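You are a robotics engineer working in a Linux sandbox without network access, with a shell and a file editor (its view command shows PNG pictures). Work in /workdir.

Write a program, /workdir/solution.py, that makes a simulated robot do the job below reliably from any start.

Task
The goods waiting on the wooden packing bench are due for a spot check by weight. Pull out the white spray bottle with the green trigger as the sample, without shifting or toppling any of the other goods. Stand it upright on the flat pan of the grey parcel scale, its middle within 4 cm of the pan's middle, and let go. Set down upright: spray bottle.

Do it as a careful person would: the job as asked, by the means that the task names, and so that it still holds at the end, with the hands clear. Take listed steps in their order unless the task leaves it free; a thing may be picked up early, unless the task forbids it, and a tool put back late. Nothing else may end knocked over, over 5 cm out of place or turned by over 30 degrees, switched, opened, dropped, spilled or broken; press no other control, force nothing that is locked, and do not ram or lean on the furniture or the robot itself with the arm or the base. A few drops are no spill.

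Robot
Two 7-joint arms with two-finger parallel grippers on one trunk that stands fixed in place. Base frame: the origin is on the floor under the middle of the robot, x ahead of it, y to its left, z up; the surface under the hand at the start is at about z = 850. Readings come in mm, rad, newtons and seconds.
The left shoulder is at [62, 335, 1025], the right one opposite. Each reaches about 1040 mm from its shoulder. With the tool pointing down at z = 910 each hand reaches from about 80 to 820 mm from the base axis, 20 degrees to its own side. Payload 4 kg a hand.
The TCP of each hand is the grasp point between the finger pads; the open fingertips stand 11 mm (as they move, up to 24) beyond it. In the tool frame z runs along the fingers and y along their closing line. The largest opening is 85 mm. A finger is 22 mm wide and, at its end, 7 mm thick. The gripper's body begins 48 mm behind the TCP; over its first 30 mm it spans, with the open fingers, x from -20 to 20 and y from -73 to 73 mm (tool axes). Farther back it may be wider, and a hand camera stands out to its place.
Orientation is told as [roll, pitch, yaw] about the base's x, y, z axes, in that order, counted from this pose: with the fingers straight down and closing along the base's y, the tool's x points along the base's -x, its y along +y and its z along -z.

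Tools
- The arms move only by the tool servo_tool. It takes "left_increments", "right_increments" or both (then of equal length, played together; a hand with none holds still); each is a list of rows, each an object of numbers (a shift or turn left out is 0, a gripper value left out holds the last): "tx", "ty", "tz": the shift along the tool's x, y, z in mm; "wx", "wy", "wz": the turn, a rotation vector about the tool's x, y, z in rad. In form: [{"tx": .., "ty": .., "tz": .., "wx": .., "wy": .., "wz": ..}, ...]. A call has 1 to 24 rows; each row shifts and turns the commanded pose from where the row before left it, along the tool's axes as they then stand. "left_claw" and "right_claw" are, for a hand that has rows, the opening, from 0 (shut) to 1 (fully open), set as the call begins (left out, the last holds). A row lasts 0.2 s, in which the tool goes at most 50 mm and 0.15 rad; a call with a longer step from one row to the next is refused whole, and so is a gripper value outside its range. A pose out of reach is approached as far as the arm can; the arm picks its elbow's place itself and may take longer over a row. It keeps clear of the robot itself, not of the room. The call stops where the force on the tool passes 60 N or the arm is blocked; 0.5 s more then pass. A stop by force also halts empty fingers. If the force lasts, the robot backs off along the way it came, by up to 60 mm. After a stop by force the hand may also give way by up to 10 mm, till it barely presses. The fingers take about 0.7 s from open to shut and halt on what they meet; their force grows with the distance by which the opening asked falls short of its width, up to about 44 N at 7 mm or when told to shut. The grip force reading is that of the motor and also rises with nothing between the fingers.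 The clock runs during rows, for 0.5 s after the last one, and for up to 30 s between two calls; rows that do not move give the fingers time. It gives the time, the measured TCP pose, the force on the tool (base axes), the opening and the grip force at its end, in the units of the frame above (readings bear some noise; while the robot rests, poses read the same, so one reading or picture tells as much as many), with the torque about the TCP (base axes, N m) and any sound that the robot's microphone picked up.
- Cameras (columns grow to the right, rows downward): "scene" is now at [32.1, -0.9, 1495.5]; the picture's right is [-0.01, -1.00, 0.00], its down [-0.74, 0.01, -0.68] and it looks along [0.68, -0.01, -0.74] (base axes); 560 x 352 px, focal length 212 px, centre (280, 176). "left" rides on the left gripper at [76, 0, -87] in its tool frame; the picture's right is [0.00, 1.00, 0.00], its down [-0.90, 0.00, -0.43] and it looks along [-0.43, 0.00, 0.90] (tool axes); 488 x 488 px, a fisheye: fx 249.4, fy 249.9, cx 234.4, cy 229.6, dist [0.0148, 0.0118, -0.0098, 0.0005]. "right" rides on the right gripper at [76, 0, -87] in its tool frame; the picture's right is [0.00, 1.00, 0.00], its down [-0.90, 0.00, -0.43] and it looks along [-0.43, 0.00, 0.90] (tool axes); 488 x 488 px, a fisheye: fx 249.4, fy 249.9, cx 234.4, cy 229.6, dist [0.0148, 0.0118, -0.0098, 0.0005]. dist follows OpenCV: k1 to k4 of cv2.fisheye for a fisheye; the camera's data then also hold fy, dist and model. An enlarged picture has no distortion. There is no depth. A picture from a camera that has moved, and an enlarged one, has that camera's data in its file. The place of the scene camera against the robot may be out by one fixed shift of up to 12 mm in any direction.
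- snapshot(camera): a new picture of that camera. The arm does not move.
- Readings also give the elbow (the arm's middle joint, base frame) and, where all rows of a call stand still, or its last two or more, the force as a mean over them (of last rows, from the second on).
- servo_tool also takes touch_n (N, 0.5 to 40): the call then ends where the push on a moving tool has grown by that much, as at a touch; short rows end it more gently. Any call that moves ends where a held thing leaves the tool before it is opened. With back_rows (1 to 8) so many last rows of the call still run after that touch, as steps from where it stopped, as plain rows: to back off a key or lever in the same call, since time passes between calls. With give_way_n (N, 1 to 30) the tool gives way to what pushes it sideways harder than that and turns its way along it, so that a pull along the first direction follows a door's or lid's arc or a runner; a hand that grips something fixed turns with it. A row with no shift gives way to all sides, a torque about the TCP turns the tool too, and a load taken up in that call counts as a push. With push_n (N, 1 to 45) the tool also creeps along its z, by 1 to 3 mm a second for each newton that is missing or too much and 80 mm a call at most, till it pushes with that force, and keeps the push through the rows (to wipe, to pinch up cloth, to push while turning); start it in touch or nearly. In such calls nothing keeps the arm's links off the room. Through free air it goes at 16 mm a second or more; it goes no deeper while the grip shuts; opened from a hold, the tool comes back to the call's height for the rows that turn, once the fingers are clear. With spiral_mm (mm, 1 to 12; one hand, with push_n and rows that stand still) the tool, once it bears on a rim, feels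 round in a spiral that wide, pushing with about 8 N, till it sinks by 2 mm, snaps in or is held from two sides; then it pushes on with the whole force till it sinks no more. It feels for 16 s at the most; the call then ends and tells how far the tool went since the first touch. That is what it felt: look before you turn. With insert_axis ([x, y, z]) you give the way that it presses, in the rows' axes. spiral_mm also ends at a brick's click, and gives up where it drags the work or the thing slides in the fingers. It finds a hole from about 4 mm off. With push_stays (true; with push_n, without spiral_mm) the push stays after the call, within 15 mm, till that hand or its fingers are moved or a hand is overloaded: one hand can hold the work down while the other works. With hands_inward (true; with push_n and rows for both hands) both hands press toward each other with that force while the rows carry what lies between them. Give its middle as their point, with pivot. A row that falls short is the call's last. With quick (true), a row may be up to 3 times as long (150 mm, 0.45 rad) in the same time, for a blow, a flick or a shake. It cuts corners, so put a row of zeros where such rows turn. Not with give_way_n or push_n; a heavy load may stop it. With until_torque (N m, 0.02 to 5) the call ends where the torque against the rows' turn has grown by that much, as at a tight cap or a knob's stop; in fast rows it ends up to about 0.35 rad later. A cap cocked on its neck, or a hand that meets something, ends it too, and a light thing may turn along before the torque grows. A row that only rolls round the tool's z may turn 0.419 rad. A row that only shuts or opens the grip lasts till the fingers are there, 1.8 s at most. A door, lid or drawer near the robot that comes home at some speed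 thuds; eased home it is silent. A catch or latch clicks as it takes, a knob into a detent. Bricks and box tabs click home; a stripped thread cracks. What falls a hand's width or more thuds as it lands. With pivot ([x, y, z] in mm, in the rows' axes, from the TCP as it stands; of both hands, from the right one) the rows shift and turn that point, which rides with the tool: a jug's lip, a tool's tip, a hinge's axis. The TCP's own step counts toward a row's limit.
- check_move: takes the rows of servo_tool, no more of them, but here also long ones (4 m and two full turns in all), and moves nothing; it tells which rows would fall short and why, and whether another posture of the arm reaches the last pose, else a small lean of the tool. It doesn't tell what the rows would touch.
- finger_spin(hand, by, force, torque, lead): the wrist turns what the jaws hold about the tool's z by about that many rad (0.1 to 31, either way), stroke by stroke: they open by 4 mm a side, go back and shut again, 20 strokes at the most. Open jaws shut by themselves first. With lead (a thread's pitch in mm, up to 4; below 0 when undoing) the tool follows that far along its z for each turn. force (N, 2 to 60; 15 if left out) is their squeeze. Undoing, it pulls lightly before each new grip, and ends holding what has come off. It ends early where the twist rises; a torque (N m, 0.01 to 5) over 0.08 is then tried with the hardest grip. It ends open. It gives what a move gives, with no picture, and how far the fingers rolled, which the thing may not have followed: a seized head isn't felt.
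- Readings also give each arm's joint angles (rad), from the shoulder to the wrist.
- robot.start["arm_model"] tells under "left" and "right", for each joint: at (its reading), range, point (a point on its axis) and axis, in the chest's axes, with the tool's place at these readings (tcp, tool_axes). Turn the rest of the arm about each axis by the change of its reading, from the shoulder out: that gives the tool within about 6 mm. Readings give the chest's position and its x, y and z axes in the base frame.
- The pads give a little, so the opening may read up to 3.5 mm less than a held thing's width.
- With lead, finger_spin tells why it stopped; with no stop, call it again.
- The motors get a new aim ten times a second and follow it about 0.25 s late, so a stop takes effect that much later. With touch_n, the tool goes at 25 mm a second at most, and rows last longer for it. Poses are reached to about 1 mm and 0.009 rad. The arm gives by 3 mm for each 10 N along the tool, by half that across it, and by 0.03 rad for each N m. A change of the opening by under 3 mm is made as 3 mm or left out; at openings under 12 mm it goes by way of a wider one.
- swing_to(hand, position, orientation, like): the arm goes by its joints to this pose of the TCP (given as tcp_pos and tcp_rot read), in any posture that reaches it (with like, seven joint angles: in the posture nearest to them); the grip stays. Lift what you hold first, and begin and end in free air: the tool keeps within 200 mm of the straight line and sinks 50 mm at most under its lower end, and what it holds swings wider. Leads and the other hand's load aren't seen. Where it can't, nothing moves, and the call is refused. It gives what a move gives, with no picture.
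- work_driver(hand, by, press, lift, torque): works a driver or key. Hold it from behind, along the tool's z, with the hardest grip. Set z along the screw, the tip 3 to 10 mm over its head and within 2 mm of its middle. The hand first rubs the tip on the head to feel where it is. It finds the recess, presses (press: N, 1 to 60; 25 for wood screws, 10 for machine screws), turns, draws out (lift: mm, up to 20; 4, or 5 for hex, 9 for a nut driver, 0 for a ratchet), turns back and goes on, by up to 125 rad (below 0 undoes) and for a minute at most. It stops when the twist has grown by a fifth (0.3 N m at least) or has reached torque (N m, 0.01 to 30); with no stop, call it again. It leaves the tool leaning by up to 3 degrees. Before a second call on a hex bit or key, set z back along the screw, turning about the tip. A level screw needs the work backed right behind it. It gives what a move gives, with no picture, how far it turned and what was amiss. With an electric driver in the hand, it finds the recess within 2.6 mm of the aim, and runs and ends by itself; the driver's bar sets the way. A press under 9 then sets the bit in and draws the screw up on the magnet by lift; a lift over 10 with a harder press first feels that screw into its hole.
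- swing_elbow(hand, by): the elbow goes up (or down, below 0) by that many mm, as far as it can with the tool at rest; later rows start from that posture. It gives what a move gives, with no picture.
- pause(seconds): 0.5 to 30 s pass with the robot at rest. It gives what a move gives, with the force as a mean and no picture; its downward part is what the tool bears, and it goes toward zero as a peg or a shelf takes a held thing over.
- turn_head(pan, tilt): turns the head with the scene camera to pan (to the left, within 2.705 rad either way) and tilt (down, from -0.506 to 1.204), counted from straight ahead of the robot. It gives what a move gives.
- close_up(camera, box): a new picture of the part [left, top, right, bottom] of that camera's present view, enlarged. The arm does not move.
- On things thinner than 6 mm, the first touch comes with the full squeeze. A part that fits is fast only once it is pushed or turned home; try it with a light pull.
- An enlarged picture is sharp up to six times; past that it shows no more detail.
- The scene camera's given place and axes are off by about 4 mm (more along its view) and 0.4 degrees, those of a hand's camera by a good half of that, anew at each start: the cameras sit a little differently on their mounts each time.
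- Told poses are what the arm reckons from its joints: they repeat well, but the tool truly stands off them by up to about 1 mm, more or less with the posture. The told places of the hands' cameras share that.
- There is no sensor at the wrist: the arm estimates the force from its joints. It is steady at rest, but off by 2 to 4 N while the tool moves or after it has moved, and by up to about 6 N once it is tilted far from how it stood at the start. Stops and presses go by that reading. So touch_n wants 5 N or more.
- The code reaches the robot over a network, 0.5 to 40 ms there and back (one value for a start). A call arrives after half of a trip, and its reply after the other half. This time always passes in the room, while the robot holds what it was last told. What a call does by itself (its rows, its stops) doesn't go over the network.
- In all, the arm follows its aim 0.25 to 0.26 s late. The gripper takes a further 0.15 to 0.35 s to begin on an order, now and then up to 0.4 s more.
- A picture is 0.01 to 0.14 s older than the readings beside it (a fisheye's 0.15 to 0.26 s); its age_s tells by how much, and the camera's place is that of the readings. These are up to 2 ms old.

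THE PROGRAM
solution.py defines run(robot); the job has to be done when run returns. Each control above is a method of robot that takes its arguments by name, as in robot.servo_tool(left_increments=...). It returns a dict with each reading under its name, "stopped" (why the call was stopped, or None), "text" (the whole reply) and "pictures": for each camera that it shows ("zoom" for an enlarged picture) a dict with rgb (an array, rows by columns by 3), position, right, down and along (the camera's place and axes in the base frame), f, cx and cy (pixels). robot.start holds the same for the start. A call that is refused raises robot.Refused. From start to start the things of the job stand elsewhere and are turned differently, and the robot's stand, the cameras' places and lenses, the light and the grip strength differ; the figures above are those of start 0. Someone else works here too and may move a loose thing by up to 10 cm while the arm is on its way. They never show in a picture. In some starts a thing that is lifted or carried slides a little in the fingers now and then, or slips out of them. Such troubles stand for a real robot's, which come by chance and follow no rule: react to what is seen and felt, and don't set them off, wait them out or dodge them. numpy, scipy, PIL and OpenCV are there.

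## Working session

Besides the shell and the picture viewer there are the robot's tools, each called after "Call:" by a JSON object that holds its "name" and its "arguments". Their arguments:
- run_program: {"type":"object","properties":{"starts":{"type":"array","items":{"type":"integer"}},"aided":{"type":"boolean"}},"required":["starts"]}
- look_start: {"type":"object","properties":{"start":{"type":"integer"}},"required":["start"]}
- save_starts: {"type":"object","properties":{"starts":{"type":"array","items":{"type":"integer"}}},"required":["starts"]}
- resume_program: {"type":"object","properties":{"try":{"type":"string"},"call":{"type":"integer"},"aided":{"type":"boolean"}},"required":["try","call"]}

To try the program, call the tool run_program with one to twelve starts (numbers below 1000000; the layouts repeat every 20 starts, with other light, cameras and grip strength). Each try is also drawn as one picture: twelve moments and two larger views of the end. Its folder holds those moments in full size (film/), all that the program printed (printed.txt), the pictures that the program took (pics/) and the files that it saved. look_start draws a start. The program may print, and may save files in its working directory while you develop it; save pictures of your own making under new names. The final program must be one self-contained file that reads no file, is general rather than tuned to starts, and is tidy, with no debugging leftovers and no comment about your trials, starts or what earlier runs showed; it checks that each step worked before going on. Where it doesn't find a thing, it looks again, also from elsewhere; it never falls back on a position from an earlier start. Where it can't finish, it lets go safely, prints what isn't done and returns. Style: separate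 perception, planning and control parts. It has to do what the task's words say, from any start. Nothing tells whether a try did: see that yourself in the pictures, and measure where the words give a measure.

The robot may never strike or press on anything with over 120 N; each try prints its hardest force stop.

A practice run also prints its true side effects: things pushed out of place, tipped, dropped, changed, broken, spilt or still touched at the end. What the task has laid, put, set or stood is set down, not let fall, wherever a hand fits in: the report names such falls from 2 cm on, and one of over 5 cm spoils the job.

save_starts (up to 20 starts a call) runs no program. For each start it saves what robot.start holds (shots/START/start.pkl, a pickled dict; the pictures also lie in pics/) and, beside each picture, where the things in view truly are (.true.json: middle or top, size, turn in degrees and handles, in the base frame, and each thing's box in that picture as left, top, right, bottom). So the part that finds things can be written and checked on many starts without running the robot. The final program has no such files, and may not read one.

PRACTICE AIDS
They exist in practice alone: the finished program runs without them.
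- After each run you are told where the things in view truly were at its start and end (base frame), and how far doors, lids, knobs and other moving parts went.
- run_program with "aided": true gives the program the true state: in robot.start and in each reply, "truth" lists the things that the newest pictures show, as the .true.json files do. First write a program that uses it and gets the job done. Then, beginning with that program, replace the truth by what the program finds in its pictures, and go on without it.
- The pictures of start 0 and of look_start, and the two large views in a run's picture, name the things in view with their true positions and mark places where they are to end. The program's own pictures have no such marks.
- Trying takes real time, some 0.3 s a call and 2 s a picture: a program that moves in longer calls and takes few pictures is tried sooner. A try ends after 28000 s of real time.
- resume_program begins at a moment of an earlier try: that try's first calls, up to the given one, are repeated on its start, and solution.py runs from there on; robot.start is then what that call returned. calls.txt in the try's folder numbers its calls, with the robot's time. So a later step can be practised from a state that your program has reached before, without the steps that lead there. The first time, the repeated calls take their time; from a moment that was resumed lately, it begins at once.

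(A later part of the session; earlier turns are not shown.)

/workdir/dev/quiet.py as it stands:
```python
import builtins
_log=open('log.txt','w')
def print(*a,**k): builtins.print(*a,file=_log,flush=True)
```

Call:
{"name": "run_program", "arguments": {"starts": [2,3,4,5,6,7,8,9], "aided": true}}

```text
start 2: the program ran to its end; ended at 36 s after 31 calls; force stops 0; side effects: spray is still touched; picture: runs/005_start2/film.png
truly, at the start (base frame, mm): spray bottle middle [221.0, 168.0, 985.0], turned 80.0 degrees; parcel scale pan top [625.0, -150.0, 955.0], turned -90.0 degrees; spray bottle trigger middle [214.0, 132.0, 1075.0], turned to -0.0 degrees (shut 0.0, open 20.0); parcel scale tare button middle [406.0, -210.0, 914.0], slid to -0.0 (shut 0.0, open 2.0); glue stick middle [290.0, 40.0, 898.0], turned -90.0 degrees; packing tape roll middle [290.0, -80.0, 874.0], turned -90.0 degrees; print key middle [572.0, 225.0, 951.0], slid to -0.0 (shut 0.0, open 2.0); label roll middle [290.0, 330.0, 902.0], turned -90.0 degrees; parcel scale middle [605.0, -150.0, 1060.0], turned -90.0 degrees; printer power key middle [572.0, 335.0, 951.0], slid to -0.0 (shut 0.0, open 2.0); printer lid middle [671.0, 280.0, 958.0], turned to -0.0 degrees (shut 0.0, open 100.0); label printer middle [606.0, 280.0, 900.0], turned -90.0 degrees; rubber stamp middle [490.0, -400.0, 889.0], turned -82.0 degrees
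truly, at the end (base frame, mm): spray bottle middle [657.0, -46.0, 1091.0], turned 162.0 degrees; parcel scale pan top [625.0, -150.0, 955.0], turned -90.0 degrees; spray bottle trigger middle [690.0, -60.0, 1181.0], turned to -0.0 degrees (shut 0.0, open 20.0); parcel scale middle [605.0, -150.0, 1060.0], turned -90.0 degrees; parcel scale tare button middle [406.0, -210.0, 914.0], slid to -0.0 (shut 0.0, open 2.0); printer lid middle [671.0, 280.0, 958.0], turned to -0.0 degrees (shut 0.0, open 100.0); label printer middle [606.0, 280.0, 900.0], turned -90.0 degrees; label printer cord middle [813.0, 231.0, 897.0]; marker pen middle [430.0, -570.0, 859.0], turned -10.0 degrees; glue stick middle [290.0, 40.0, 898.0], turned -90.0 degrees; rubber stamp middle [490.0, -400.0, 889.0], turned -82.0 degrees; pick-up card middle [330.0, -420.0, 850.0], turned -86.0 degrees; packing tape roll middle [290.0, -80.0, 874.0], turned -90.0 degrees
truly, parts that move: spray bottle trigger turns from 0 (shut) to 20 (open) degrees: -0 at the start, -0 to -0 on the way, -0 at the end; parcel scale tare button slides from 0 (shut) to 2 (open) mm: -0 at the start, -0 to -0 on the way, -0 at the end; print key slides from 0 (shut) to 2 (open) mm: -0 at the start, -0 to -0 on the way, -0 at the end; printer power key slides from 0 (shut) to 2 (open) mm: -0 at the start, -0 to -0 on the way, -0 at the end; printer lid turns from 0 (shut) to 100 (open) degrees: -0 at the start, -0 to -0 on the way, -0 at the end; ink pad lid turns from 0 (shut) to 170 (open) degrees: 170 at the start, 170 to 170 on the way, 170 at the end

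start 3: the program ran to its end; ended at 37 s after 31 calls; force stops 0; side effects: none; picture: runs/005_start3/film.png
truly, at the start (base frame, mm): spray bottle middle [511.0, 168.0, 985.0], turned -29.0 degrees; parcel scale pan top [725.0, -100.0, 955.0], turned -90.0 degrees; spray bottle trigger middle [479.0, 186.0, 1075.0], turned to -0.0 degrees (shut 0.0, open 20.0); parcel scale tare button middle [506.0, -160.0, 914.0], slid to -0.0 (shut 0.0, open 2.0); glue stick middle [390.0, 90.0, 898.0], turned -90.0 degrees; packing tape roll middle [390.0, -30.0, 874.0], turned -90.0 degrees; label roll middle [390.0, 380.0, 902.0], turned -90.0 degrees; pick-up card middle [430.0, -370.0, 850.0], turned -86.0 degrees; print key middle [672.0, 275.0, 951.0], slid to -0.0 (shut 0.0, open 2.0)
truly, at the end (base frame, mm): spray bottle middle [724.0, -96.0, 1090.0], turned -65.0 degrees; parcel scale pan top [725.0, -100.0, 955.0], turned -90.0 degrees; spray bottle trigger middle [709.0, -63.0, 1180.0], turned to -0.0 degrees (shut 0.0, open 20.0); parcel scale middle [705.0, -100.0, 1060.0], turned -90.0 degrees; parcel scale tare button middle [506.0, -160.0, 914.0], slid to -0.0 (shut 0.0, open 2.0); rubber stamp middle [590.0, -350.0, 889.0], turned -82.0 degrees; ink pad middle [754.0, -370.0, 857.0], turned -90.0 degrees; ink pad lid middle [827.0, -370.0, 865.0], turned to 170.0 degrees (shut 0.0, open 170.0); unlabelled parcel middle [420.0, 533.0, 885.0], turned -90.0 degrees; label roll middle [390.0, 380.0, 902.0], turned -90.0 degrees; pick-up card middle [430.0, -370.0, 850.0], turned -86.0 degrees; pen pot middle [850.0, -520.0, 899.0], turned -90.0 degrees; packing tape roll middle [390.0, -30.0, 874.0], turned -90.0 degrees
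truly, parts that move: spray bottle trigger turns from 0 (shut) to 20 (open) degrees: -0 at the start, -0 to -0 on the way, -0 at the end; parcel scale tare button slides from 0 (shut) to 2 (open) mm: -0 at the start, -0 to -0 on the way, -0 at the end; print key slides from 0 (shut) to 2 (open) mm: -0 at the start, -0 to -0 on the way, -0 at the end; ink pad lid turns from 0 (shut) to 170 (open) degrees: 170 at the start, 170 to 170 on the way, 170 at the end; printer power key slides from 0 (shut) to 2 (open) mm: -0 at the start, -0 to -0 on the way, -0 at the end; printer lid turns from 0 (shut) to 100 (open) degrees: -0 at the start, -0 to -0 on the way, -0 at the end

start 4: the program ran to its end; ended at 36 s after 31 calls; force stops 0; side effects: none; picture: runs/005_start4/film.png
truly, at the start (base frame, mm): spray bottle middle [267.0, 99.0, 985.0], turned 144.0 degrees; parcel scale pan top [625.0, -200.0, 955.0], turned -90.0 degrees; spray bottle trigger middle [297.0, 78.0, 1075.0], turned to -0.0 degrees (shut 0.0, open 20.0); parcel scale tare button middle [406.0, -260.0, 914.0], slid to -0.0 (shut 0.0, open 2.0); packing tape roll middle [290.0, -130.0, 874.0], turned -90.0 degrees; print key middle [572.0, 175.0, 951.0], slid to -0.0 (shut 0.0, open 2.0); glue stick middle [290.0, -10.0, 898.0], turned -90.0 degrees; label roll middle [290.0, 280.0, 902.0], turned -90.0 degrees; printer power key middle [572.0, 285.0, 951.0], slid to -0.0 (shut 0.0, open 2.0); parcel scale middle [605.0, -200.0, 1060.0], turned -90.0 degrees; printer lid middle [671.0, 230.0, 958.0], turned to -0.0 degrees (shut 0.0, open 100.0); label printer middle [606.0, 230.0, 900.0], turned -90.0 degrees; unlabelled parcel middle [320.0, 432.0, 885.0],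 turned -90.0 degrees
truly, at the end (base frame, mm): spray bottle middle [622.0, -201.0, 1090.0], turned 72.0 degrees; parcel scale pan top [625.0, -200.0, 955.0], turned -90.0 degrees; spray bottle trigger middle [611.0, -236.0, 1180.0], turned to -0.0 degrees (shut 0.0, open 20.0); parcel scale middle [605.0, -200.0, 1060.0], turned -90.0 degrees; parcel scale tare button middle [406.0, -260.0, 914.0], slid to -0.0 (shut 0.0, open 2.0); rubber stamp middle [490.0, -450.0, 889.0], turned -82.0 degrees; ink pad middle [654.0, -470.0, 857.0], turned -90.0 degrees; ink pad lid middle [727.0, -470.0, 865.0], turned to 170.0 degrees (shut 0.0, open 170.0); unlabelled parcel middle [320.0, 432.0, 885.0], turned -90.0 degrees; pick-up card middle [330.0, -470.0, 850.0], turned -86.0 degrees; sponge middle [470.0, 550.0, 866.0]; packing tape roll middle [290.0, -130.0, 874.0], turned -90.0 degrees; pen pot middle [750.0, -620.0, 899.0], turned -90.0 degrees; label roll middle [290.0, 280.0, 902.0], turned -90.0 degrees
truly, parts that move: spray bottle trigger turns from 0 (shut) to 20 (open) degrees: -0 at the start, -0 to -0 on the way, -0 at the end; parcel scale tare button slides from 0 (shut) to 2 (open) mm: -0 at the start, -0 to -0 on the way, -0 at the end; print key slides from 0 (shut) to 2 (open) mm: -0 at the start, -0 to -0 on the way, -0 at the end; printer power key slides from 0 (shut) to 2 (open) mm: -0 at the start, -0 to -0 on the way, -0 at the end; printer lid turns from 0 (shut) to 100 (open) degrees: -0 at the start, -0 to -0 on the way, -0 at the end; ink pad lid turns from 0 (shut) to 170 (open) degrees: 170 at the start, 170 to 170 on the way, 170 at the end

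start 5: the program ran to its end; ended at 42 s after 33 calls; force stops 0; side effects: none; picture: runs/005_start5/film.png
truly, at the start (base frame, mm): spray bottle middle [573.0, 171.0, 985.0], turned 174.0 degrees; parcel scale pan top [675.0, -100.0, 955.0], turned -90.0 degrees; parcel scale tare button middle [456.0, -160.0, 914.0], slid to -0.0 (shut 0.0, open 2.0); glue stick middle [340.0, 90.0, 898.0], turned -90.0 degrees; packing tape roll middle [340.0, -30.0, 874.0], turned -90.0 degrees; label roll middle [340.0, 380.0, 902.0], turned -90.0 degrees; print key middle [622.0, 275.0, 951.0], slid to -0.0 (shut 0.0, open 2.0); parcel scale middle [655.0, -100.0, 1060.0], turned -90.0 degrees; printer power key middle [622.0, 385.0, 951.0], slid to -0.0 (shut 0.0, open 2.0); pick-up card middle [380.0, -370.0, 850.0], turned -86.0 degrees; rubber stamp middle [540.0, -350.0, 889.0], turned -82.0 degrees
truly, at the end (base frame, mm): spray bottle middle [679.0, -100.0, 1090.0], turned 179.0 degrees; spray bottle trigger middle [716.0, -100.0, 1180.0], turned to -0.0 degrees (shut 0.0, open 20.0); parcel scale middle [655.0, -100.0, 1060.0], turned -90.0 degrees; glue stick middle [340.0, 90.0, 898.0], turned -90.0 degrees; packing tape roll middle [340.0, -30.0, 874.0], turned -90.0 degrees; label printer plug middle [896.0, 270.0, 1050.0], turned -90.0 degrees; printer lid middle [721.0, 330.0, 958.0], turned to -0.0 degrees (shut 0.0, open 100.0); label printer middle [656.0, 330.0, 900.0], turned -90.0 degrees; marker pen middle [480.0, -520.0, 859.0], turned -10.0 degrees
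truly, parts that move: parcel scale tare button slides from 0 (shut) to 2 (open) mm: -0 at the start, -0 to -0 on the way, -0 at the end; print key slides from 0 (shut) to 2 (open) mm: -0 at the start, -0 to -0 on the way, -0 at the end; printer power key slides from 0 (shut) to 2 (open) mm: -0 at the start, -0 to -0 on the way, -0 at the end; printer lid turns from 0 (shut) to 100 (open) degrees: -0 at the start, -0 to -0 on the way, -0 at the end; spray bottle trigger turns from 0 (shut) to 20 (open) degrees: -0 at the start, -0 to -0 on the way, -0 at the end; ink pad lid turns from 0 (shut) to 170 (open) degrees: 170 at the start, 170 to 170 on the way, 170 at the end

start 6: the program ran to its end; ended at 39 s after 31 calls; force stops 0; side effects: none; picture: runs/005_start6/film.png
truly, at the start (base frame, mm): spray bottle middle [309.0, 153.0, 985.0], turned 37.0 degrees; parcel scale pan top [675.0, -200.0, 955.0], turned -90.0 degrees; spray bottle trigger middle [280.0, 131.0, 1075.0], turned to -0.0 degrees (shut 0.0, open 20.0); glue stick middle [340.0, -10.0, 898.0], turned -90.0 degrees; packing tape roll middle [340.0, -130.0, 874.0], turned -90.0 degrees; parcel scale tare button middle [456.0, -260.0, 914.0], slid to -0.0 (shut 0.0, open 2.0); label roll middle [340.0, 280.0, 902.0], turned -90.0 degrees; print key middle [622.0, 175.0, 951.0], slid to -0.0 (shut 0.0, open 2.0); printer power key middle [622.0, 285.0, 951.0], slid to -0.0 (shut 0.0, open 2.0); parcel scale middle [655.0, -200.0, 1060.0], turned -90.0 degrees; label printer middle [656.0, 230.0, 900.0], turned -90.0 degrees
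truly, at the end (base frame, mm): spray bottle middle [674.0, -203.0, 1090.0], turned 59.0 degrees; parcel scale pan top [675.0, -200.0, 955.0], turned -90.0 degrees; spray bottle trigger middle [655.0, -234.0, 1180.0], turned to -0.0 degrees (shut 0.0, open 20.0); parcel scale middle [655.0, -200.0, 1060.0], turned -90.0 degrees; parcel scale tare button middle [456.0, -260.0, 914.0], slid to -0.0 (shut 0.0, open 2.0); printer lid middle [721.0, 230.0, 958.0], turned to -0.0 degrees (shut 0.0, open 100.0); label printer middle [656.0, 230.0, 900.0], turned -90.0 degrees; label printer cord middle [863.0, 181.0, 897.0]; glue stick middle [340.0, -10.0, 898.0], turned -90.0 degrees; pick-up card middle [380.0, -470.0, 850.0], turned -86.0 degrees; rubber stamp middle [540.0, -450.0, 889.0], turned -82.0 degrees; packing tape roll middle [340.0, -130.0, 874.0], turned -90.0 degrees; marker pen middle [480.0, -620.0, 859.0], turned -10.0 degrees
truly, parts that move: spray bottle trigger turns from 0 (shut) to 20 (open) degrees: -0 at the start, -0 to -0 on the way, -0 at the end; parcel scale tare button slides from 0 (shut) to 2 (open) mm: -0 at the start, -0 to -0 on the way, -0 at the end; print key slides from 0 (shut) to 2 (open) mm: -0 at the start, -0 to -0 on the way, -0 at the end; printer power key slides from 0 (shut) to 2 (open) mm: -0 at the start, -0 to -0 on the way, -0 at the end; printer lid turns from 0 (shut) to 100 (open) degrees: -0 at the start, -0 to -0 on the way, -0 at the end; ink pad lid turns from 0 (shut) to 170 (open) degrees: 170 at the start, 170 to 170 on the way, 170 at the end

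start 7: the program ran to its end; ended at 34 s after 30 calls; force stops 0; side effects: none; picture: runs/005_start7/film.png
truly, at the start (base frame, mm): spray bottle middle [320.0, 201.0, 985.0], turned -98.0 degrees; parcel scale pan top [675.0, -150.0, 955.0], turned -90.0 degrees; spray bottle trigger middle [325.0, 238.0, 1075.0], turned to -0.0 degrees (shut 0.0, open 20.0); parcel scale tare button middle [456.0, -210.0, 914.0], slid to -0.0 (shut 0.0, open 2.0); packing tape roll middle [340.0, -80.0, 874.0], turned -90.0 degrees; glue stick middle [340.0, 40.0, 898.0], turned -90.0 degrees; label roll middle [340.0, 330.0, 902.0], turned -90.0 degrees; print key middle [622.0, 225.0, 951.0], slid to -0.0 (shut 0.0, open 2.0); parcel scale middle [655.0, -150.0, 1060.0], turned -90.0 degrees; printer power key middle [622.0, 335.0, 951.0], slid to -0.0 (shut 0.0, open 2.0)
truly, at the end (base frame, mm): spray bottle middle [679.0, -148.0, 1090.0], turned -158.0 degrees; spray bottle trigger middle [713.0, -134.0, 1180.0], turned to -0.0 degrees (shut 0.0, open 20.0); parcel scale middle [655.0, -150.0, 1060.0], turned -90.0 degrees; parcel scale tare button middle [456.0, -210.0, 914.0], slid to -0.0 (shut 0.0, open 2.0); rubber stamp middle [540.0, -400.0, 889.0], turned -82.0 degrees; ink pad middle [704.0, -420.0, 857.0], turned -90.0 degrees; ink pad lid middle [777.0, -420.0, 865.0], turned to 170.0 degrees (shut 0.0, open 170.0); unlabelled parcel middle [370.0, 483.0, 885.0], turned -90.0 degrees; label roll middle [340.0, 330.0, 902.0], turned -90.0 degrees; pick-up card middle [380.0, -420.0, 850.0], turned -86.0 degrees; packing tape roll middle [340.0, -80.0, 874.0], turned -90.0 degrees; pen pot middle [800.0, -570.0, 899.0],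 turned -90.0 degrees; sponge middle [520.0, 600.0, 866.0]; printer power key middle [622.0, 335.0, 951.0], slid to -0.0 (shut 0.0, open 2.0)
truly, parts that move: spray bottle trigger turns from 0 (shut) to 20 (open) degrees: -0 at the start, -0 to -0 on the way, -0 at the end; parcel scale tare button slides from 0 (shut) to 2 (open) mm: -0 at the start, -0 to -0 on the way, -0 at the end; print key slides from 0 (shut) to 2 (open) mm: -0 at the start, -0 to -0 on the way, -0 at the end; printer power key slides from 0 (shut) to 2 (open) mm: -0 at the start, -0 to -0 on the way, -0 at the end; printer lid turns from 0 (shut) to 100 (open) degrees: -0 at the start, -0 to -0 on the way, -0 at the end; ink pad lid turns from 0 (shut) to 170 (open) degrees: 170 at the start, 170 to 170 on the way, 170 at the end

start 8: the program ran to its end; ended at 43 s after 34 calls; force stops 0; side effects: none; picture: runs/005_start8/film.png
truly, at the start (base frame, mm): spray bottle middle [294.0, 259.0, 985.0], turned -115.0 degrees; parcel scale pan top [625.0, -100.0, 955.0], turned -90.0 degrees; spray bottle trigger middle [309.0, 293.0, 1075.0], turned to -0.0 degrees (shut 0.0, open 20.0); parcel scale tare button middle [406.0, -160.0, 914.0], slid to -0.0 (shut 0.0, open 2.0); packing tape roll middle [290.0, -30.0, 874.0], turned -90.0 degrees; glue stick middle [290.0, 90.0, 898.0], turned -90.0 degrees; parcel scale middle [605.0, -100.0, 1060.0], turned -90.0 degrees; print key middle [572.0, 275.0, 951.0], slid to -0.0 (shut 0.0, open 2.0); label roll middle [290.0, 380.0, 902.0], turned -90.0 degrees; printer power key middle [572.0, 385.0, 951.0], slid to -0.0 (shut 0.0, open 2.0)
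truly, at the end (base frame, mm): spray bottle middle [626.0, -99.0, 1090.0], turned -152.0 degrees; spray bottle trigger middle [659.0, -82.0, 1180.0], turned to -0.0 degrees (shut 0.0, open 20.0); parcel scale middle [605.0, -100.0, 1060.0], turned -90.0 degrees; parcel scale tare button middle [406.0, -160.0, 914.0], slid to -0.0 (shut 0.0, open 2.0); rubber stamp middle [490.0, -350.0, 889.0], turned -82.0 degrees; ink pad middle [654.0, -370.0, 857.0], turned -90.0 degrees; ink pad lid middle [727.0, -370.0, 865.0], turned to 170.0 degrees (shut 0.0, open 170.0); unlabelled parcel middle [320.0, 532.0, 885.0], turned -90.0 degrees; label roll middle [290.0, 380.0, 902.0], turned -90.0 degrees; pick-up card middle [330.0, -370.0, 850.0], turned -86.0 degrees; pen pot middle [750.0, -520.0, 899.0], turned -90.0 degrees; sponge middle [470.0, 650.0, 866.0]; packing tape roll middle [290.0, -30.0, 874.0], turned -90.0 degrees
truly, parts that move: spray bottle trigger turns from 0 (shut) to 20 (open) degrees: -0 at the start, -0 to -0 on the way, -0 at the end; parcel scale tare button slides from 0 (shut) to 2 (open) mm: -0 at the start, -0 to -0 on the way, -0 at the end; print key slides from 0 (shut) to 2 (open) mm: -0 at the start, -0 to -0 on the way, -0 at the end; printer power key slides from 0 (shut) to 2 (open) mm: -0 at the start, -0 to -0 on the way, -0 at the end; printer lid turns from 0 (shut) to 100 (open) degrees: -0 at the start, -0 to -0 on the way, -0 at the end; ink pad lid turns from 0 (shut) to 170 (open) degrees: 170 at the start, 170 to 170 on the way, 170 at the end

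start 9: the program ran to its end; ended at 42 s after 32 calls; force stops 0; side effects: none; picture: runs/005_start9/film.png
truly, at the start (base frame, mm): spray bottle middle [336.0, 252.0, 985.0], turned 107.0 degrees; parcel scale pan top [675.0, -100.0, 955.0], turned -90.0 degrees; spray bottle trigger middle [346.0, 216.0, 1075.0], turned to -0.0 degrees (shut 0.0, open 20.0); parcel scale tare button middle [456.0, -160.0, 914.0], slid to -0.0 (shut 0.0, open 2.0); packing tape roll middle [340.0, -30.0, 874.0], turned -90.0 degrees; glue stick middle [340.0, 90.0, 898.0], turned -90.0 degrees; label roll middle [340.0, 380.0, 902.0], turned -90.0 degrees; parcel scale middle [655.0, -100.0, 1060.0], turned -90.0 degrees; print key middle [622.0, 275.0, 951.0], slid to -0.0 (shut 0.0, open 2.0); pick-up card middle [380.0, -370.0, 850.0], turned -86.0 degrees; rubber stamp middle [540.0, -350.0, 889.0], turned -82.0 degrees
truly, at the end (base frame, mm): spray bottle middle [674.0, -102.0, 1090.0], turned 62.0 degrees; parcel scale pan top [675.0, -100.0, 955.0], turned -90.0 degrees; spray bottle trigger middle [657.0, -135.0, 1180.0], turned to -0.0 degrees (shut 0.0, open 20.0); parcel scale middle [655.0, -100.0, 1060.0], turned -90.0 degrees; parcel scale tare button middle [456.0, -160.0, 914.0], slid to -0.0 (shut 0.0, open 2.0); rubber stamp middle [540.0, -350.0, 889.0], turned -82.0 degrees; ink pad middle [704.0, -370.0, 857.0], turned -90.0 degrees; ink pad lid middle [777.0, -370.0, 865.0], turned to 170.0 degrees (shut 0.0, open 170.0); unlabelled parcel middle [370.0, 532.0, 885.0], turned -90.0 degrees; label roll middle [340.0, 380.0, 902.0], turned -90.0 degrees; pick-up card middle [380.0, -370.0, 850.0], turned -86.0 degrees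; printer power key middle [622.0, 385.0, 951.0], slid to -0.0 (shut 0.0, open 2.0); pen pot middle [800.0, -520.0, 899.0], turned -90.0 degrees; packing tape roll middle [340.0, -30.0, 874.0], turned -90.0 degrees; marker pen middle [480.0, -520.0, 859.0], turned -10.0 degrees
truly, parts that move: spray bottle trigger turns from 0 (shut) to 20 (open) degrees: -0 at the start, -0 to -0 on the way, -0 at the end; parcel scale tare button slides from 0 (shut) to 2 (open) mm: -0 at the start, -0 to -0 on the way, -0 at the end; print key slides from 0 (shut) to 2 (open) mm: -0 at the start, -0 to -0 on the way, -0 at the end; printer power key slides from 0 (shut) to 2 (open) mm: -0 at the start, -0 to -0 on the way, -0 at the end; ink pad lid turns from 0 (shut) to 170 (open) degrees: 170 at the start, 170 to 170 on the way, 170 at the end; printer lid turns from 0 (shut) to 100 (open) degrees: -0 at the start, -0 to -0 on the way, -0 at the end
```

```bash
cd /workdir; cut -c1-330 runs/005_start2/log.txt | tail -22; for s in 3 4 5 6 7 8 9; do echo == $s; grep -E "MOVED|lost|^closed|## (lift|down)" runs/005_start$s/log.txt | cut -c1-150; done
```

```text
  ## at 16.5 [221.0, 168.0, 985.0] 80.0 0 [850.0, 1120.0] in hand [-57.28  -1.43  10.3 ]
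closed 30.0 33.5 [-3.1, 4.8, 5.0]
  ## closed 19.3 [221.0, 168.0, 985.0] 80.0 0 [850.0, 1120.0] in hand [-56.56  -1.44  10.63]
go left [ 225.  176. 1057.] [226.0, 175.5, 1057.4] None [-0.958, 1.101, -1.206, 2.08, -0.38, 1.321, 2.1] [-5.8, 3.4, -3.6] [0.3, -0.73, 0.67] 30.0 20.3
  ## lift 20.3 [221.0, 169.0, 1000.0] 80.0 0 [865.0, 1135.0] in hand [-57.02  -0.29  10.53]
t: 20.3 []
go left [ 225.  176. 1177.] [225.9, 177.5, 1177.7] None [-1.054, 0.89, -1.412, 1.969, -0.592, 1.522, 1.934] [-4.2, 3.4, -3.6] [0.44, -0.76, 0.41] 30.0 22.5
  ## lift 22.5 [221.0, 170.0, 1120.0] 79.0 0 [985.0, 1256.0] in hand [-57.39  -1.16  10.72]
t: 22.5 []
go left [ 325.   96. 1177.] [325.5, 95.6, 1176.3] None [-0.824, 0.915, -1.326, 1.815, -0.675, 1.306, 1.909] [-4.0, 2.7, -2.8] [0.52, -0.68, 0.43] 30.0 24.3
  ## carry 24.3 [322.0, 88.0, 1119.0] 89.0 0 [984.0, 1254.0] in hand [-56.97  -1.07  10.3 ]
go left [ 425.   16. 1177.] [425.4, 16.1, 1177.0] None [-0.609, 0.951, -1.257, 1.637, -0.737, 1.108, 1.881] [-2.7, 0.5, -3.6] [0.41, -0.36, 0.17] 30.0 26.1
  ## carry 26.1 [423.0, 8.0, 1120.0] 99.0 0 [985.0, 1255.0] in hand [-56.65  -0.56  10.52]
go left [ 525.  -64. 1177.] [525.1, -63.6, 1178.0] None [-0.393, 1.0, -1.19, 1.433, -0.778, 0.916, 1.847] [-3.5, 0.6, -4.6] [0.37, -0.28, 0.22] 30.0 28.0
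  ## carry 28.0 [524.0, -72.0, 1121.0] 109.0 0 [986.0, 1256.0] in hand [-56.68  -0.39  10.38]
go left [ 625. -144. 1177.] [625.3, -144.6, 1175.9] None [-0.148, 1.061, -1.093, 1.143, -0.773, 0.782, 1.756] [-2.5, 0.9, -5.9] [0.46, -0.21, 0.1] 29.5 29.8
  ## carry 29.8 [625.0, -153.0, 1115.0] 115.0 0 [979.0, 1250.0] in hand [-60.5   -0.2   10.92]
go left [ 625. -144. 1132.] [625.0, -144.3, 1152.4] stopped in row 8 (left hand): the force on the tool changed by as much as was asked; the commanded pose now lies on the row's line, as far along as the tool got [-0.162, 1.101, -1.101, 1.189, -0.806, 0.752, 1.843] [-1.9, -0.9, 0.6] [0.49, -0.12, -0.22] 29.2 31.9
  ## down 31.9 [625.0, -153.0, 1090.0] 116.0 0 [955.0, 1225.0] in hand [-62.13  -0.22  10.43]
go left [ 626.  -34. 1155.] [625.6, -34.3, 1153.6] None [-0.386, 1.073, -1.117, 1.279, -0.775, 0.895, 1.843] [-2.9, 1.2, -3.8] [0.47, 0.21, 0.0] 84.8 36.3
  ## end 36.3 [656.0, -47.0, 1091.0] 162.0 2 [954.0, 1227.0] in hand [-62.03 -30.86  14.3 ]
  ## end 36.3 [656.0, -47.0, 1091.0] 162.0 2 [954.0, 1227.0] in hand [-62.03 -30.86  14.3 ]
== 3
closed 30.0 31.0 [-2.4, 0.8, 1.8]
  ## lift 20.3 [511.0, 168.0, 998.0] -29.0 0 [863.0, 1133.0] in hand [-57.92  -2.51  11.33]
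  ## lift 22.6 [511.0, 169.0, 1119.0] -29.0 0 [984.0, 1255.0] in hand [-58.08  -2.18  11.19]
  ## down 31.4 [724.0, -96.0, 1090.0] -65.0 0 [955.0, 1225.0] in hand [-57.53  -1.82  10.93]
== 4
closed 30.0 43.9 [1.2, 0.0, 2.1]
  ## lift 20.2 [266.0, 99.0, 1000.0] 138.0 1 [864.0, 1136.0] in hand [-56.97  -0.52   9.38]
  ## lift 22.6 [265.0, 98.0, 1120.0] 138.0 1 [985.0, 1256.0] in hand [-57.35  -0.8    8.98]
  ## down 31.4 [623.0, -202.0, 1090.0] 72.0 1 [955.0, 1225.0] in hand [-56.95  -0.57   8.67]
== 5
closed 30.0 20.0 [-1.4, 0.3, 0.0]
  ## lift 26.1 [572.0, 170.0, 998.0] 174.0 0 [863.0, 1132.0] in hand [-57.12  -2.56  10.75]
  ## lift 28.6 [573.0, 170.0, 1120.0] 174.0 1 [985.0, 1256.0] in hand [-57.71  -2.15  11.  ]
  ## down 36.6 [679.0, -100.0, 1090.0] 179.0 0 [955.0, 1225.0] in hand [-57.78  -2.99  10.6 ]
== 6
closed 30.0 42.8 [-4.4, -0.6, -3.3]
  ## lift 20.1 [309.0, 153.0, 1000.0] 37.0 0 [865.0, 1135.0] in hand [-57.45   1.26  10.64]
  ## lift 23.1 [310.0, 153.0, 1119.0] 37.0 0 [984.0, 1254.0] in hand [-56.76   0.91  10.84]
  ## down 33.4 [674.0, -203.0, 1090.0] 59.0 0 [955.0, 1225.0] in hand [-56.87   0.84  11.07]
== 7
closed 30.0 36.3 [0.6, -4.9, 2.3]
  ## lift 18.3 [320.0, 200.0, 999.0] -98.0 0 [864.0, 1134.0] in hand [-56.73   2.07  10.48]
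  ## lift 20.6 [320.0, 202.0, 1121.0] -98.0 0 [986.0, 1256.0] in hand [-56.67   2.46  11.08]
  ## down 29.2 [679.0, -148.0, 1090.0] -158.0 0 [955.0, 1225.0] in hand [-56.4    2.85  11.1 ]
== 8
closed 30.1 28.9 [-1.5, -0.4, -0.8]
  ## lift 27.6 [292.0, 258.0, 997.0] -115.0 1 [862.0, 1132.0] in hand [-56.71   0.19  11.06]
  ## lift 29.9 [293.0, 258.0, 1123.0] -115.0 0 [987.0, 1258.0] in hand [-57.19   1.14  10.49]
  ## down 38.5 [626.0, -98.0, 1090.0] -152.0 0 [955.0, 1225.0] in hand [-57.76   0.98  10.37]
== 9
closed 29.6 41.1 [-1.7, -2.8, -0.6]
  ## lift 24.1 [337.0, 252.0, 1000.0] 113.0 0 [865.0, 1135.0] in hand [-57.74  -0.33   8.14]
  ## lift 27.0 [337.0, 253.0, 1119.0] 113.0 0 [983.0, 1254.0] in hand [-57.16   0.21   8.4 ]
  ## down 36.6 [674.0, -102.0, 1090.0] 62.0 0 [955.0, 1225.0] in hand [-57.86  -0.35   8.77]
```

View /workdir/runs/005_start2/film.png

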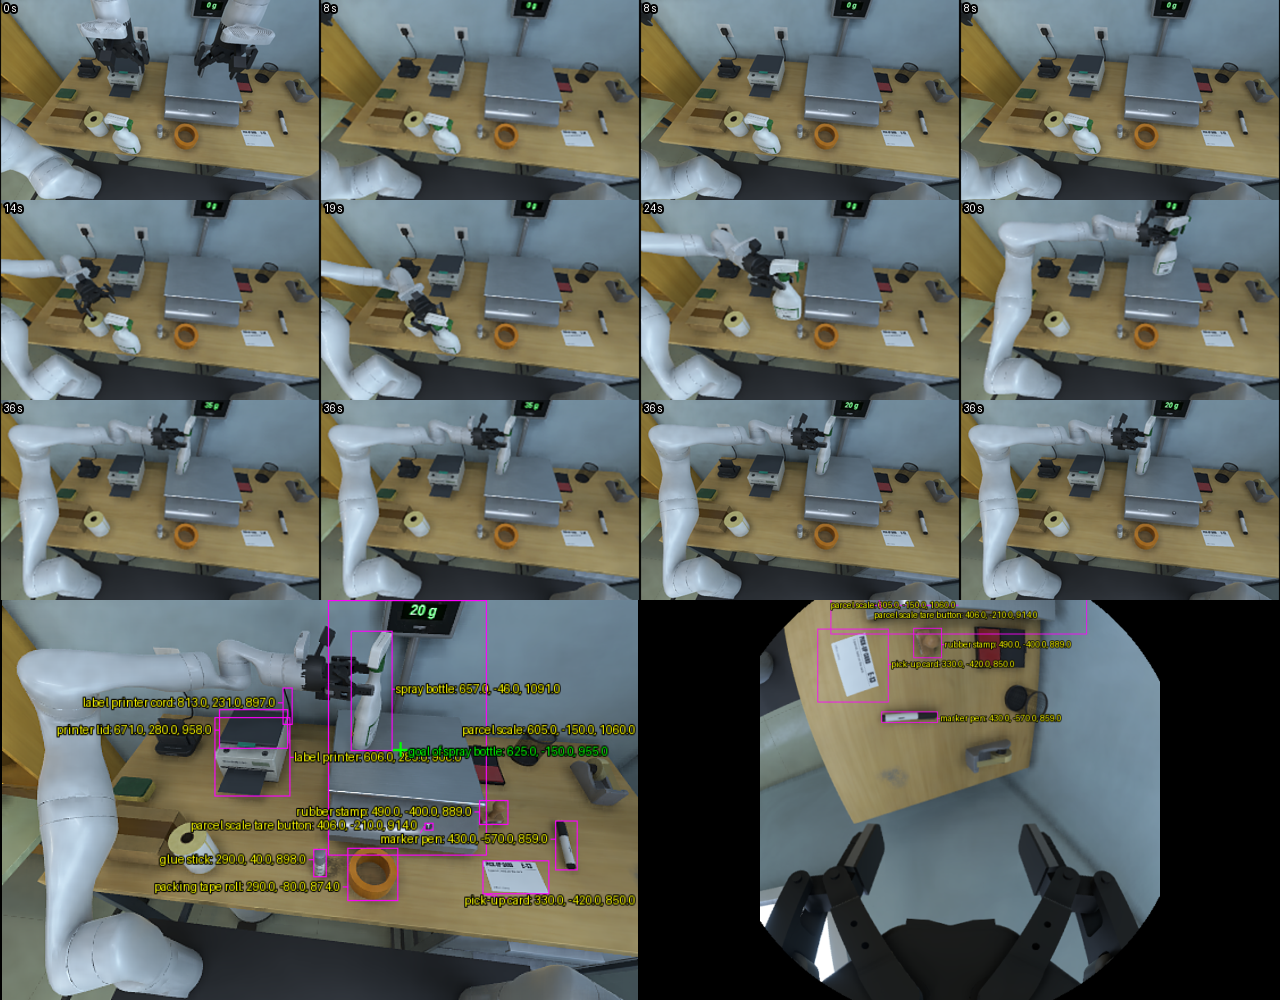

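```bash
cd /workdir; ls runs/005_start2/pics | grep png; python3 -c "
import cv2,glob,numpy as np
f=sorted(glob.glob('runs/005_start2/pics/*_left.png'))
ims=[cv2.imread(x) for x in [f[1],f[3],f[4],f[-3],f[-2],f[-1]]]
cv2.imwrite('view/a.png',np.vstack([np.hstack(ims[:3]),np.hstack(ims[3:])]))"
```

```text
000_left.png
000_right.png
000_scene.png
005_scene.png
009_left.png
011_left.png
013_left.png
016_left.png
018_left.png
020_left.png
022_left.png
025_left.png
027_left.png
030_left.png
032_left.png
036_left.png
037_scene.png
```

View /workdir/view/a.png

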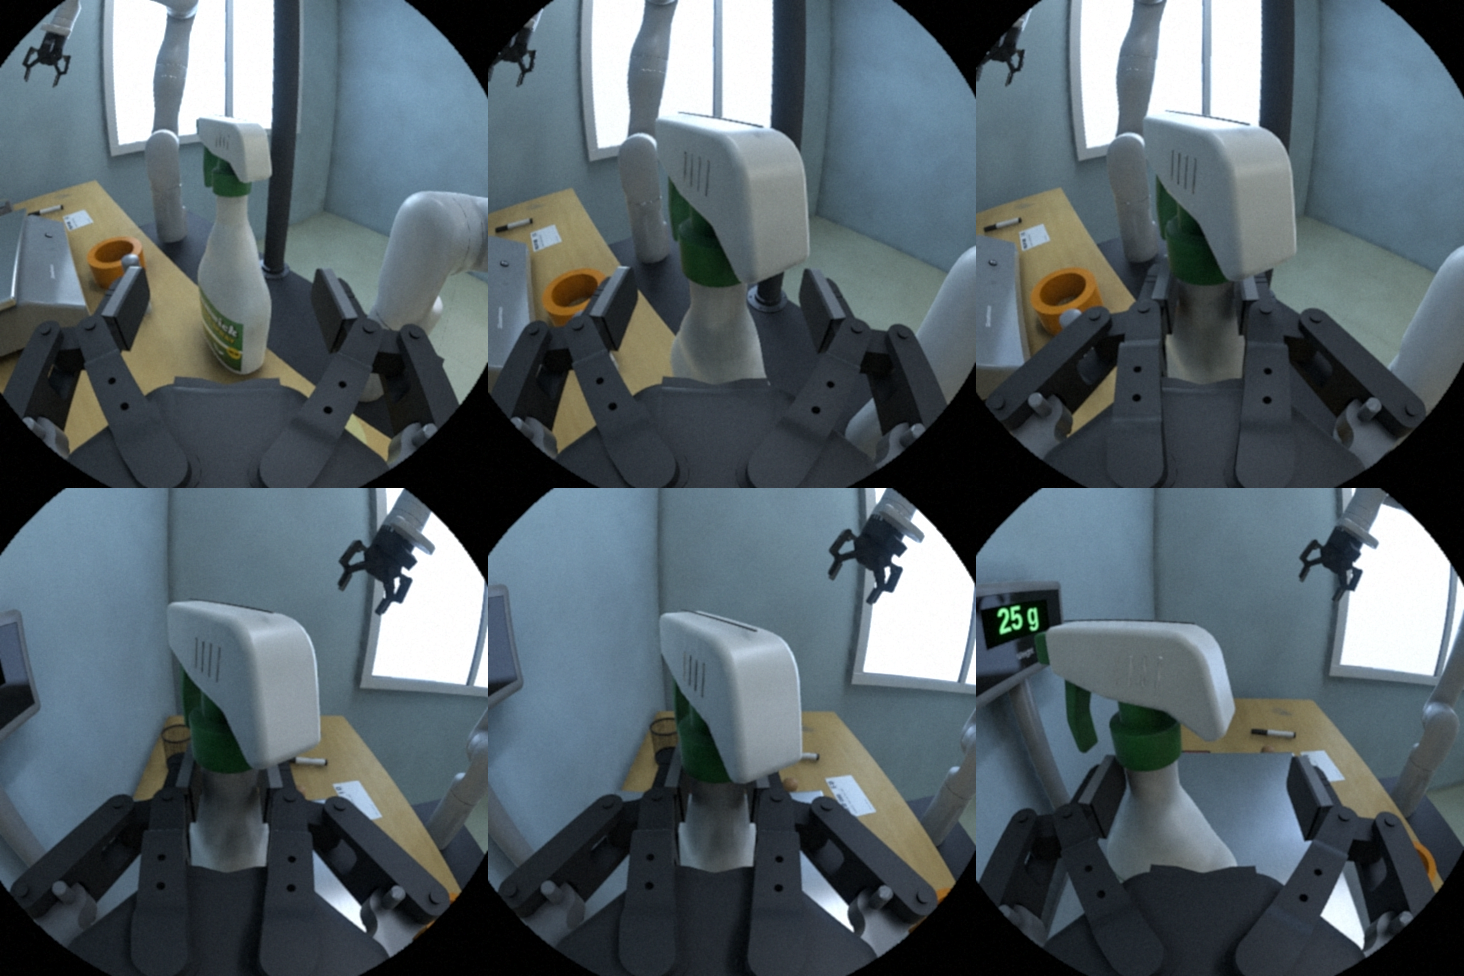

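```bash
cd /workdir; (cat dev/quiet.py dev/base.py dev/kin.py dev/plan0.py dev/run0.py; echo "KIND='H'") > solution.py
```

```text
(no output)
```

Call:
{"name": "run_program", "arguments": {"starts": [2,10,11,12,13,15], "aided": true}}

```text
start 2: the program ran to its end; ended at 38 s after 31 calls; force stops 0; side effects: none; picture: runs/006_start2/film.png
truly, at the start (base frame, mm): spray bottle middle [221.0, 168.0, 985.0], turned 80.0 degrees; parcel scale pan top [625.0, -150.0, 955.0], turned -90.0 degrees; spray bottle trigger middle [214.0, 132.0, 1075.0], turned to -0.0 degrees (shut 0.0, open 20.0); parcel scale tare button middle [406.0, -210.0, 914.0], slid to -0.0 (shut 0.0, open 2.0); glue stick middle [290.0, 40.0, 898.0], turned -90.0 degrees; packing tape roll middle [290.0, -80.0, 874.0], turned -90.0 degrees; print key middle [572.0, 225.0, 951.0], slid to -0.0 (shut 0.0, open 2.0); label roll middle [290.0, 330.0, 902.0], turned -90.0 degrees; parcel scale middle [605.0, -150.0, 1060.0], turned -90.0 degrees; printer power key middle [572.0, 335.0, 951.0], slid to -0.0 (shut 0.0, open 2.0); printer lid middle [671.0, 280.0, 958.0], turned to -0.0 degrees (shut 0.0, open 100.0); label printer middle [606.0, 280.0, 900.0], turned -90.0 degrees; rubber stamp middle [490.0, -400.0, 889.0], turned -82.0 degrees
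truly, at the end (base frame, mm): spray bottle middle [624.0, -151.0, 1090.0], turned 43.0 degrees; parcel scale pan top [625.0, -150.0, 955.0], turned -90.0 degrees; spray bottle trigger middle [597.0, -176.0, 1180.0], turned to -0.0 degrees (shut 0.0, open 20.0); parcel scale middle [605.0, -150.0, 1060.0], turned -90.0 degrees; unlabelled parcel middle [320.0, 482.0, 885.0], turned -90.0 degrees; printer power key middle [572.0, 335.0, 951.0], slid to -0.0 (shut 0.0, open 2.0); label roll middle [290.0, 330.0, 902.0], turned -90.0 degrees; parcel scale tare button middle [406.0, -210.0, 914.0], slid to -0.0 (shut 0.0, open 2.0); sponge middle [470.0, 600.0, 866.0]
truly, parts that move: spray bottle trigger turns from 0 (shut) to 20 (open) degrees: -0 at the start, -0 to -0 on the way, -0 at the end; parcel scale tare button slides from 0 (shut) to 2 (open) mm: -0 at the start, -0 to -0 on the way, -0 at the end; print key slides from 0 (shut) to 2 (open) mm: -0 at the start, -0 to -0 on the way, -0 at the end; printer power key slides from 0 (shut) to 2 (open) mm: -0 at the start, -0 to -0 on the way, -0 at the end; printer lid turns from 0 (shut) to 100 (open) degrees: -0 at the start, -0 to -0 on the way, -0 at the end

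start 10: the program ran to its end; ended at 35 s after 30 calls; force stops 0; side effects: none; picture: runs/006_start10/film.png
truly, at the start (base frame, mm): spray bottle middle [439.0, 85.0, 985.0], turned -51.0 degrees; parcel scale pan top [675.0, -200.0, 955.0], turned -90.0 degrees; spray bottle trigger middle [416.0, 113.0, 1075.0], turned to -0.0 degrees (shut 0.0, open 20.0); glue stick middle [340.0, -10.0, 898.0], turned -90.0 degrees; parcel scale tare button middle [456.0, -260.0, 914.0], slid to -0.0 (shut 0.0, open 2.0); packing tape roll middle [340.0, -130.0, 874.0], turned -90.0 degrees; label roll middle [340.0, 280.0, 902.0], turned -90.0 degrees; print key middle [622.0, 175.0, 951.0], slid to -0.0 (shut 0.0, open 2.0); parcel scale middle [655.0, -200.0, 1060.0], turned -90.0 degrees
truly, at the end (base frame, mm): spray bottle middle [672.0, -197.0, 1090.0], turned -41.0 degrees; parcel scale pan top [675.0, -200.0, 955.0], turned -90.0 degrees; spray bottle trigger middle [645.0, -173.0, 1180.0], turned to -0.0 degrees (shut 0.0, open 20.0); parcel scale middle [655.0, -200.0, 1060.0], turned -90.0 degrees; parcel scale tare button middle [456.0, -260.0, 914.0], slid to -0.0 (shut 0.0, open 2.0); pick-up card middle [380.0, -470.0, 850.0], turned -86.0 degrees; rubber stamp middle [540.0, -450.0, 889.0], turned -82.0 degrees; marker pen middle [480.0, -620.0, 859.0], turned -10.0 degrees; print key middle [622.0, 175.0, 951.0], slid to -0.0 (shut 0.0, open 2.0)
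truly, parts that move: spray bottle trigger turns from 0 (shut) to 20 (open) degrees: -0 at the start, -0 to -0 on the way, -0 at the end; parcel scale tare button slides from 0 (shut) to 2 (open) mm: -0 at the start, -0 to -0 on the way, -0 at the end; print key slides from 0 (shut) to 2 (open) mm: -0 at the start, -0 to -0 on the way, -0 at the end; printer lid turns from 0 (shut) to 100 (open) degrees: -0 at the start, -0 to -0 on the way, -0 at the end; printer power key slides from 0 (shut) to 2 (open) mm: -0 at the start, -0 to -0 on the way, -0 at the end; ink pad lid turns from 0 (shut) to 170 (open) degrees: 170 at the start, 170 to 170 on the way, 170 at the end

start 11: the program ran to its end; ended at 41 s after 32 calls; force stops 0; side effects: none; picture: runs/006_start11/film.png
truly, at the start (base frame, mm): spray bottle middle [418.0, 144.0, 985.0], turned 169.0 degrees; parcel scale pan top [725.0, -200.0, 955.0], turned -90.0 degrees; spray bottle trigger middle [454.0, 137.0, 1075.0], turned to -0.0 degrees (shut 0.0, open 20.0); label roll middle [390.0, 280.0, 902.0], turned -90.0 degrees; glue stick middle [390.0, -10.0, 898.0], turned -90.0 degrees; packing tape roll middle [390.0, -130.0, 874.0], turned -90.0 degrees; parcel scale tare button middle [506.0, -260.0, 914.0], slid to -0.0 (shut 0.0, open 2.0); print key middle [672.0, 175.0, 951.0], slid to -0.0 (shut 0.0, open 2.0); unlabelled parcel middle [420.0, 432.0, 885.0], turned -90.0 degrees; printer power key middle [672.0, 285.0, 951.0], slid to -0.0 (shut 0.0, open 2.0)
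truly, at the end (base frame, mm): spray bottle middle [727.0, -203.0, 1090.0], turned 141.0 degrees; parcel scale pan top [725.0, -200.0, 955.0], turned -90.0 degrees; spray bottle trigger middle [755.0, -226.0, 1180.0], turned to -0.0 degrees (shut 0.0, open 20.0); parcel scale middle [705.0, -200.0, 1060.0], turned -90.0 degrees; parcel scale tare button middle [506.0, -260.0, 914.0], slid to -0.0 (shut 0.0, open 2.0); pick-up card middle [430.0, -470.0, 850.0], turned -86.0 degrees
truly, parts that move: spray bottle trigger turns from 0 (shut) to 20 (open) degrees: -0 at the start, -0 to -0 on the way, -0 at the end; parcel scale tare button slides from 0 (shut) to 2 (open) mm: -0 at the start, -0 to -0 on the way, -0 at the end; print key slides from 0 (shut) to 2 (open) mm: -0 at the start, -0 to -0 on the way, -0 at the end; printer power key slides from 0 (shut) to 2 (open) mm: -0 at the start, -0 to -0 on the way, -0 at the end; printer lid turns from 0 (shut) to 100 (open) degrees: -0 at the start, -0 to -0 on the way, -0 at the end; ink pad lid turns from 0 (shut) to 170 (open) degrees: 170 at the start, 170 to 170 on the way, 170 at the end

start 12: the program ran to its end; ended at 42 s after 33 calls; force stops 0; side effects: none; picture: runs/006_start12/film.png
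truly, at the start (base frame, mm): spray bottle middle [308.0, 233.0, 985.0], turned -4.0 degrees; parcel scale pan top [675.0, -100.0, 955.0], turned -90.0 degrees; spray bottle trigger middle [271.0, 235.0, 1075.0], turned to -0.0 degrees (shut 0.0, open 20.0); glue stick middle [340.0, 90.0, 898.0], turned -90.0 degrees; parcel scale tare button middle [456.0, -160.0, 914.0], slid to -0.0 (shut 0.0, open 2.0); label roll middle [340.0, 380.0, 902.0], turned -90.0 degrees; packing tape roll middle [340.0, -30.0, 874.0], turned -90.0 degrees; print key middle [622.0, 275.0, 951.0], slid to -0.0 (shut 0.0, open 2.0); printer power key middle [622.0, 385.0, 951.0], slid to -0.0 (shut 0.0, open 2.0); parcel scale middle [655.0, -100.0, 1060.0], turned -90.0 degrees; pick-up card middle [380.0, -370.0, 850.0], turned -86.0 degrees; rubber stamp middle [540.0, -350.0, 889.0], turned -82.0 degrees
truly, at the end (base frame, mm): spray bottle middle [661.0, -95.0, 1090.0], turned -11.0 degrees; spray bottle trigger middle [625.0, -88.0, 1180.0], turned to -0.0 degrees (shut 0.0, open 20.0); parcel scale middle [655.0, -100.0, 1060.0], turned -90.0 degrees; parcel scale tare button middle [456.0, -160.0, 914.0], slid to -0.0 (shut 0.0, open 2.0); marker pen middle [480.0, -520.0, 859.0], turned -10.0 degrees; pick-up card middle [380.0, -370.0, 850.0], turned -86.0 degrees
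truly, parts that move: spray bottle trigger turns from 0 (shut) to 20 (open) degrees: -0 at the start, -0 to -0 on the way, -0 at the end; parcel scale tare button slides from 0 (shut) to 2 (open) mm: -0 at the start, -0 to -0 on the way, -0 at the end; print key slides from 0 (shut) to 2 (open) mm: -0 at the start, -0 to -0 on the way, -0 at the end; printer power key slides from 0 (shut) to 2 (open) mm: -0 at the start, -0 to -0 on the way, -0 at the end; printer lid turns from 0 (shut) to 100 (open) degrees: -0 at the start, -0 to -0 on the way, -0 at the end

start 13: the program ran to its end; ended at 40 s after 33 calls; force stops 0; side effects: none; picture: runs/006_start13/film.png
truly, at the start (base frame, mm): spray bottle middle [436.0, 128.0, 985.0], turned 39.0 degrees; parcel scale pan top [725.0, -200.0, 955.0], turned -90.0 degrees; spray bottle trigger middle [408.0, 105.0, 1075.0], turned to -0.0 degrees (shut 0.0, open 20.0); packing tape roll middle [390.0, -130.0, 874.0], turned -90.0 degrees; glue stick middle [390.0, -10.0, 898.0], turned -90.0 degrees; parcel scale tare button middle [506.0, -260.0, 914.0], slid to -0.0 (shut 0.0, open 2.0); label roll middle [390.0, 280.0, 902.0], turned -90.0 degrees; print key middle [672.0, 175.0, 951.0], slid to -0.0 (shut 0.0, open 2.0)
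truly, at the end (base frame, mm): spray bottle middle [722.0, -203.0, 1090.0], turned 36.0 degrees; parcel scale pan top [725.0, -200.0, 955.0], turned -90.0 degrees; spray bottle trigger middle [693.0, -224.0, 1180.0], turned to -0.0 degrees (shut 0.0, open 20.0); parcel scale middle [705.0, -200.0, 1060.0], turned -90.0 degrees; unlabelled parcel middle [420.0, 432.0, 885.0], turned -90.0 degrees; parcel scale tare button middle [506.0, -260.0, 914.0], slid to -0.0 (shut 0.0, open 2.0); label roll middle [390.0, 280.0, 902.0], turned -90.0 degrees
truly, parts that move: spray bottle trigger turns from 0 (shut) to 20 (open) degrees: -0 at the start, -0 to -0 on the way, -0 at the end; parcel scale tare button slides from 0 (shut) to 2 (open) mm: -0 at the start, -0 to -0 on the way, -0 at the end; print key slides from 0 (shut) to 2 (open) mm: -0 at the start, -0 to -0 on the way, -0 at the end; printer power key slides from 0 (shut) to 2 (open) mm: -0 at the start, -0 to -0 on the way, -0 at the end; printer lid turns from 0 (shut) to 100 (open) degrees: -0 at the start, -0 to -0 on the way, -0 at the end; ink pad lid turns from 0 (shut) to 170 (open) degrees: 170 at the start, 170 to 170 on the way, 170 at the end

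start 15: the program ran to its end; ended at 35 s after 31 calls; force stops 0; side effects: none; picture: runs/006_start15/film.png
truly, at the start (base frame, mm): spray bottle middle [415.0, 241.0, 985.0], turned -95.0 degrees; parcel scale pan top [725.0, -100.0, 955.0], turned -90.0 degrees; spray bottle trigger middle [419.0, 278.0, 1075.0], turned to -0.0 degrees (shut 0.0, open 20.0); glue stick middle [390.0, 90.0, 898.0], turned -90.0 degrees; parcel scale tare button middle [506.0, -160.0, 914.0], slid to -0.0 (shut 0.0, open 2.0); packing tape roll middle [390.0, -30.0, 874.0], turned -90.0 degrees; label roll middle [390.0, 380.0, 902.0], turned -90.0 degrees; print key middle [672.0, 275.0, 951.0], slid to -0.0 (shut 0.0, open 2.0)
truly, at the end (base frame, mm): spray bottle middle [727.0, -96.0, 1090.0], turned -111.0 degrees; parcel scale pan top [725.0, -100.0, 955.0], turned -90.0 degrees; spray bottle trigger middle [740.0, -62.0, 1180.0], turned to -0.0 degrees (shut 0.0, open 20.0); parcel scale middle [705.0, -100.0, 1060.0], turned -90.0 degrees; unlabelled parcel middle [420.0, 532.0, 885.0], turned -90.0 degrees; label roll middle [390.0, 380.0, 902.0], turned -90.0 degrees; parcel scale tare button middle [506.0, -160.0, 914.0], slid to -0.0 (shut 0.0, open 2.0); rubber stamp middle [590.0, -350.0, 889.0], turned -82.0 degrees
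truly, parts that move: spray bottle trigger turns from 0 (shut) to 20 (open) degrees: -0 at the start, -0 to -0 on the way, -0 at the end; parcel scale tare button slides from 0 (shut) to 2 (open) mm: -0 at the start, -0 to -0 on the way, -0 at the end; print key slides from 0 (shut) to 2 (open) mm: -0 at the start, -0 to -0 on the way, -0 at the end; printer power key slides from 0 (shut) to 2 (open) mm: -0 at the start, -0 to -0 on the way, -0 at the end; printer lid turns from 0 (shut) to 100 (open) degrees: -0 at the start, -0 to -0 on the way, -0 at the end; ink pad lid turns from 0 (shut) to 170 (open) degrees: 170 at the start, 170 to 170 on the way, 170 at the end
```

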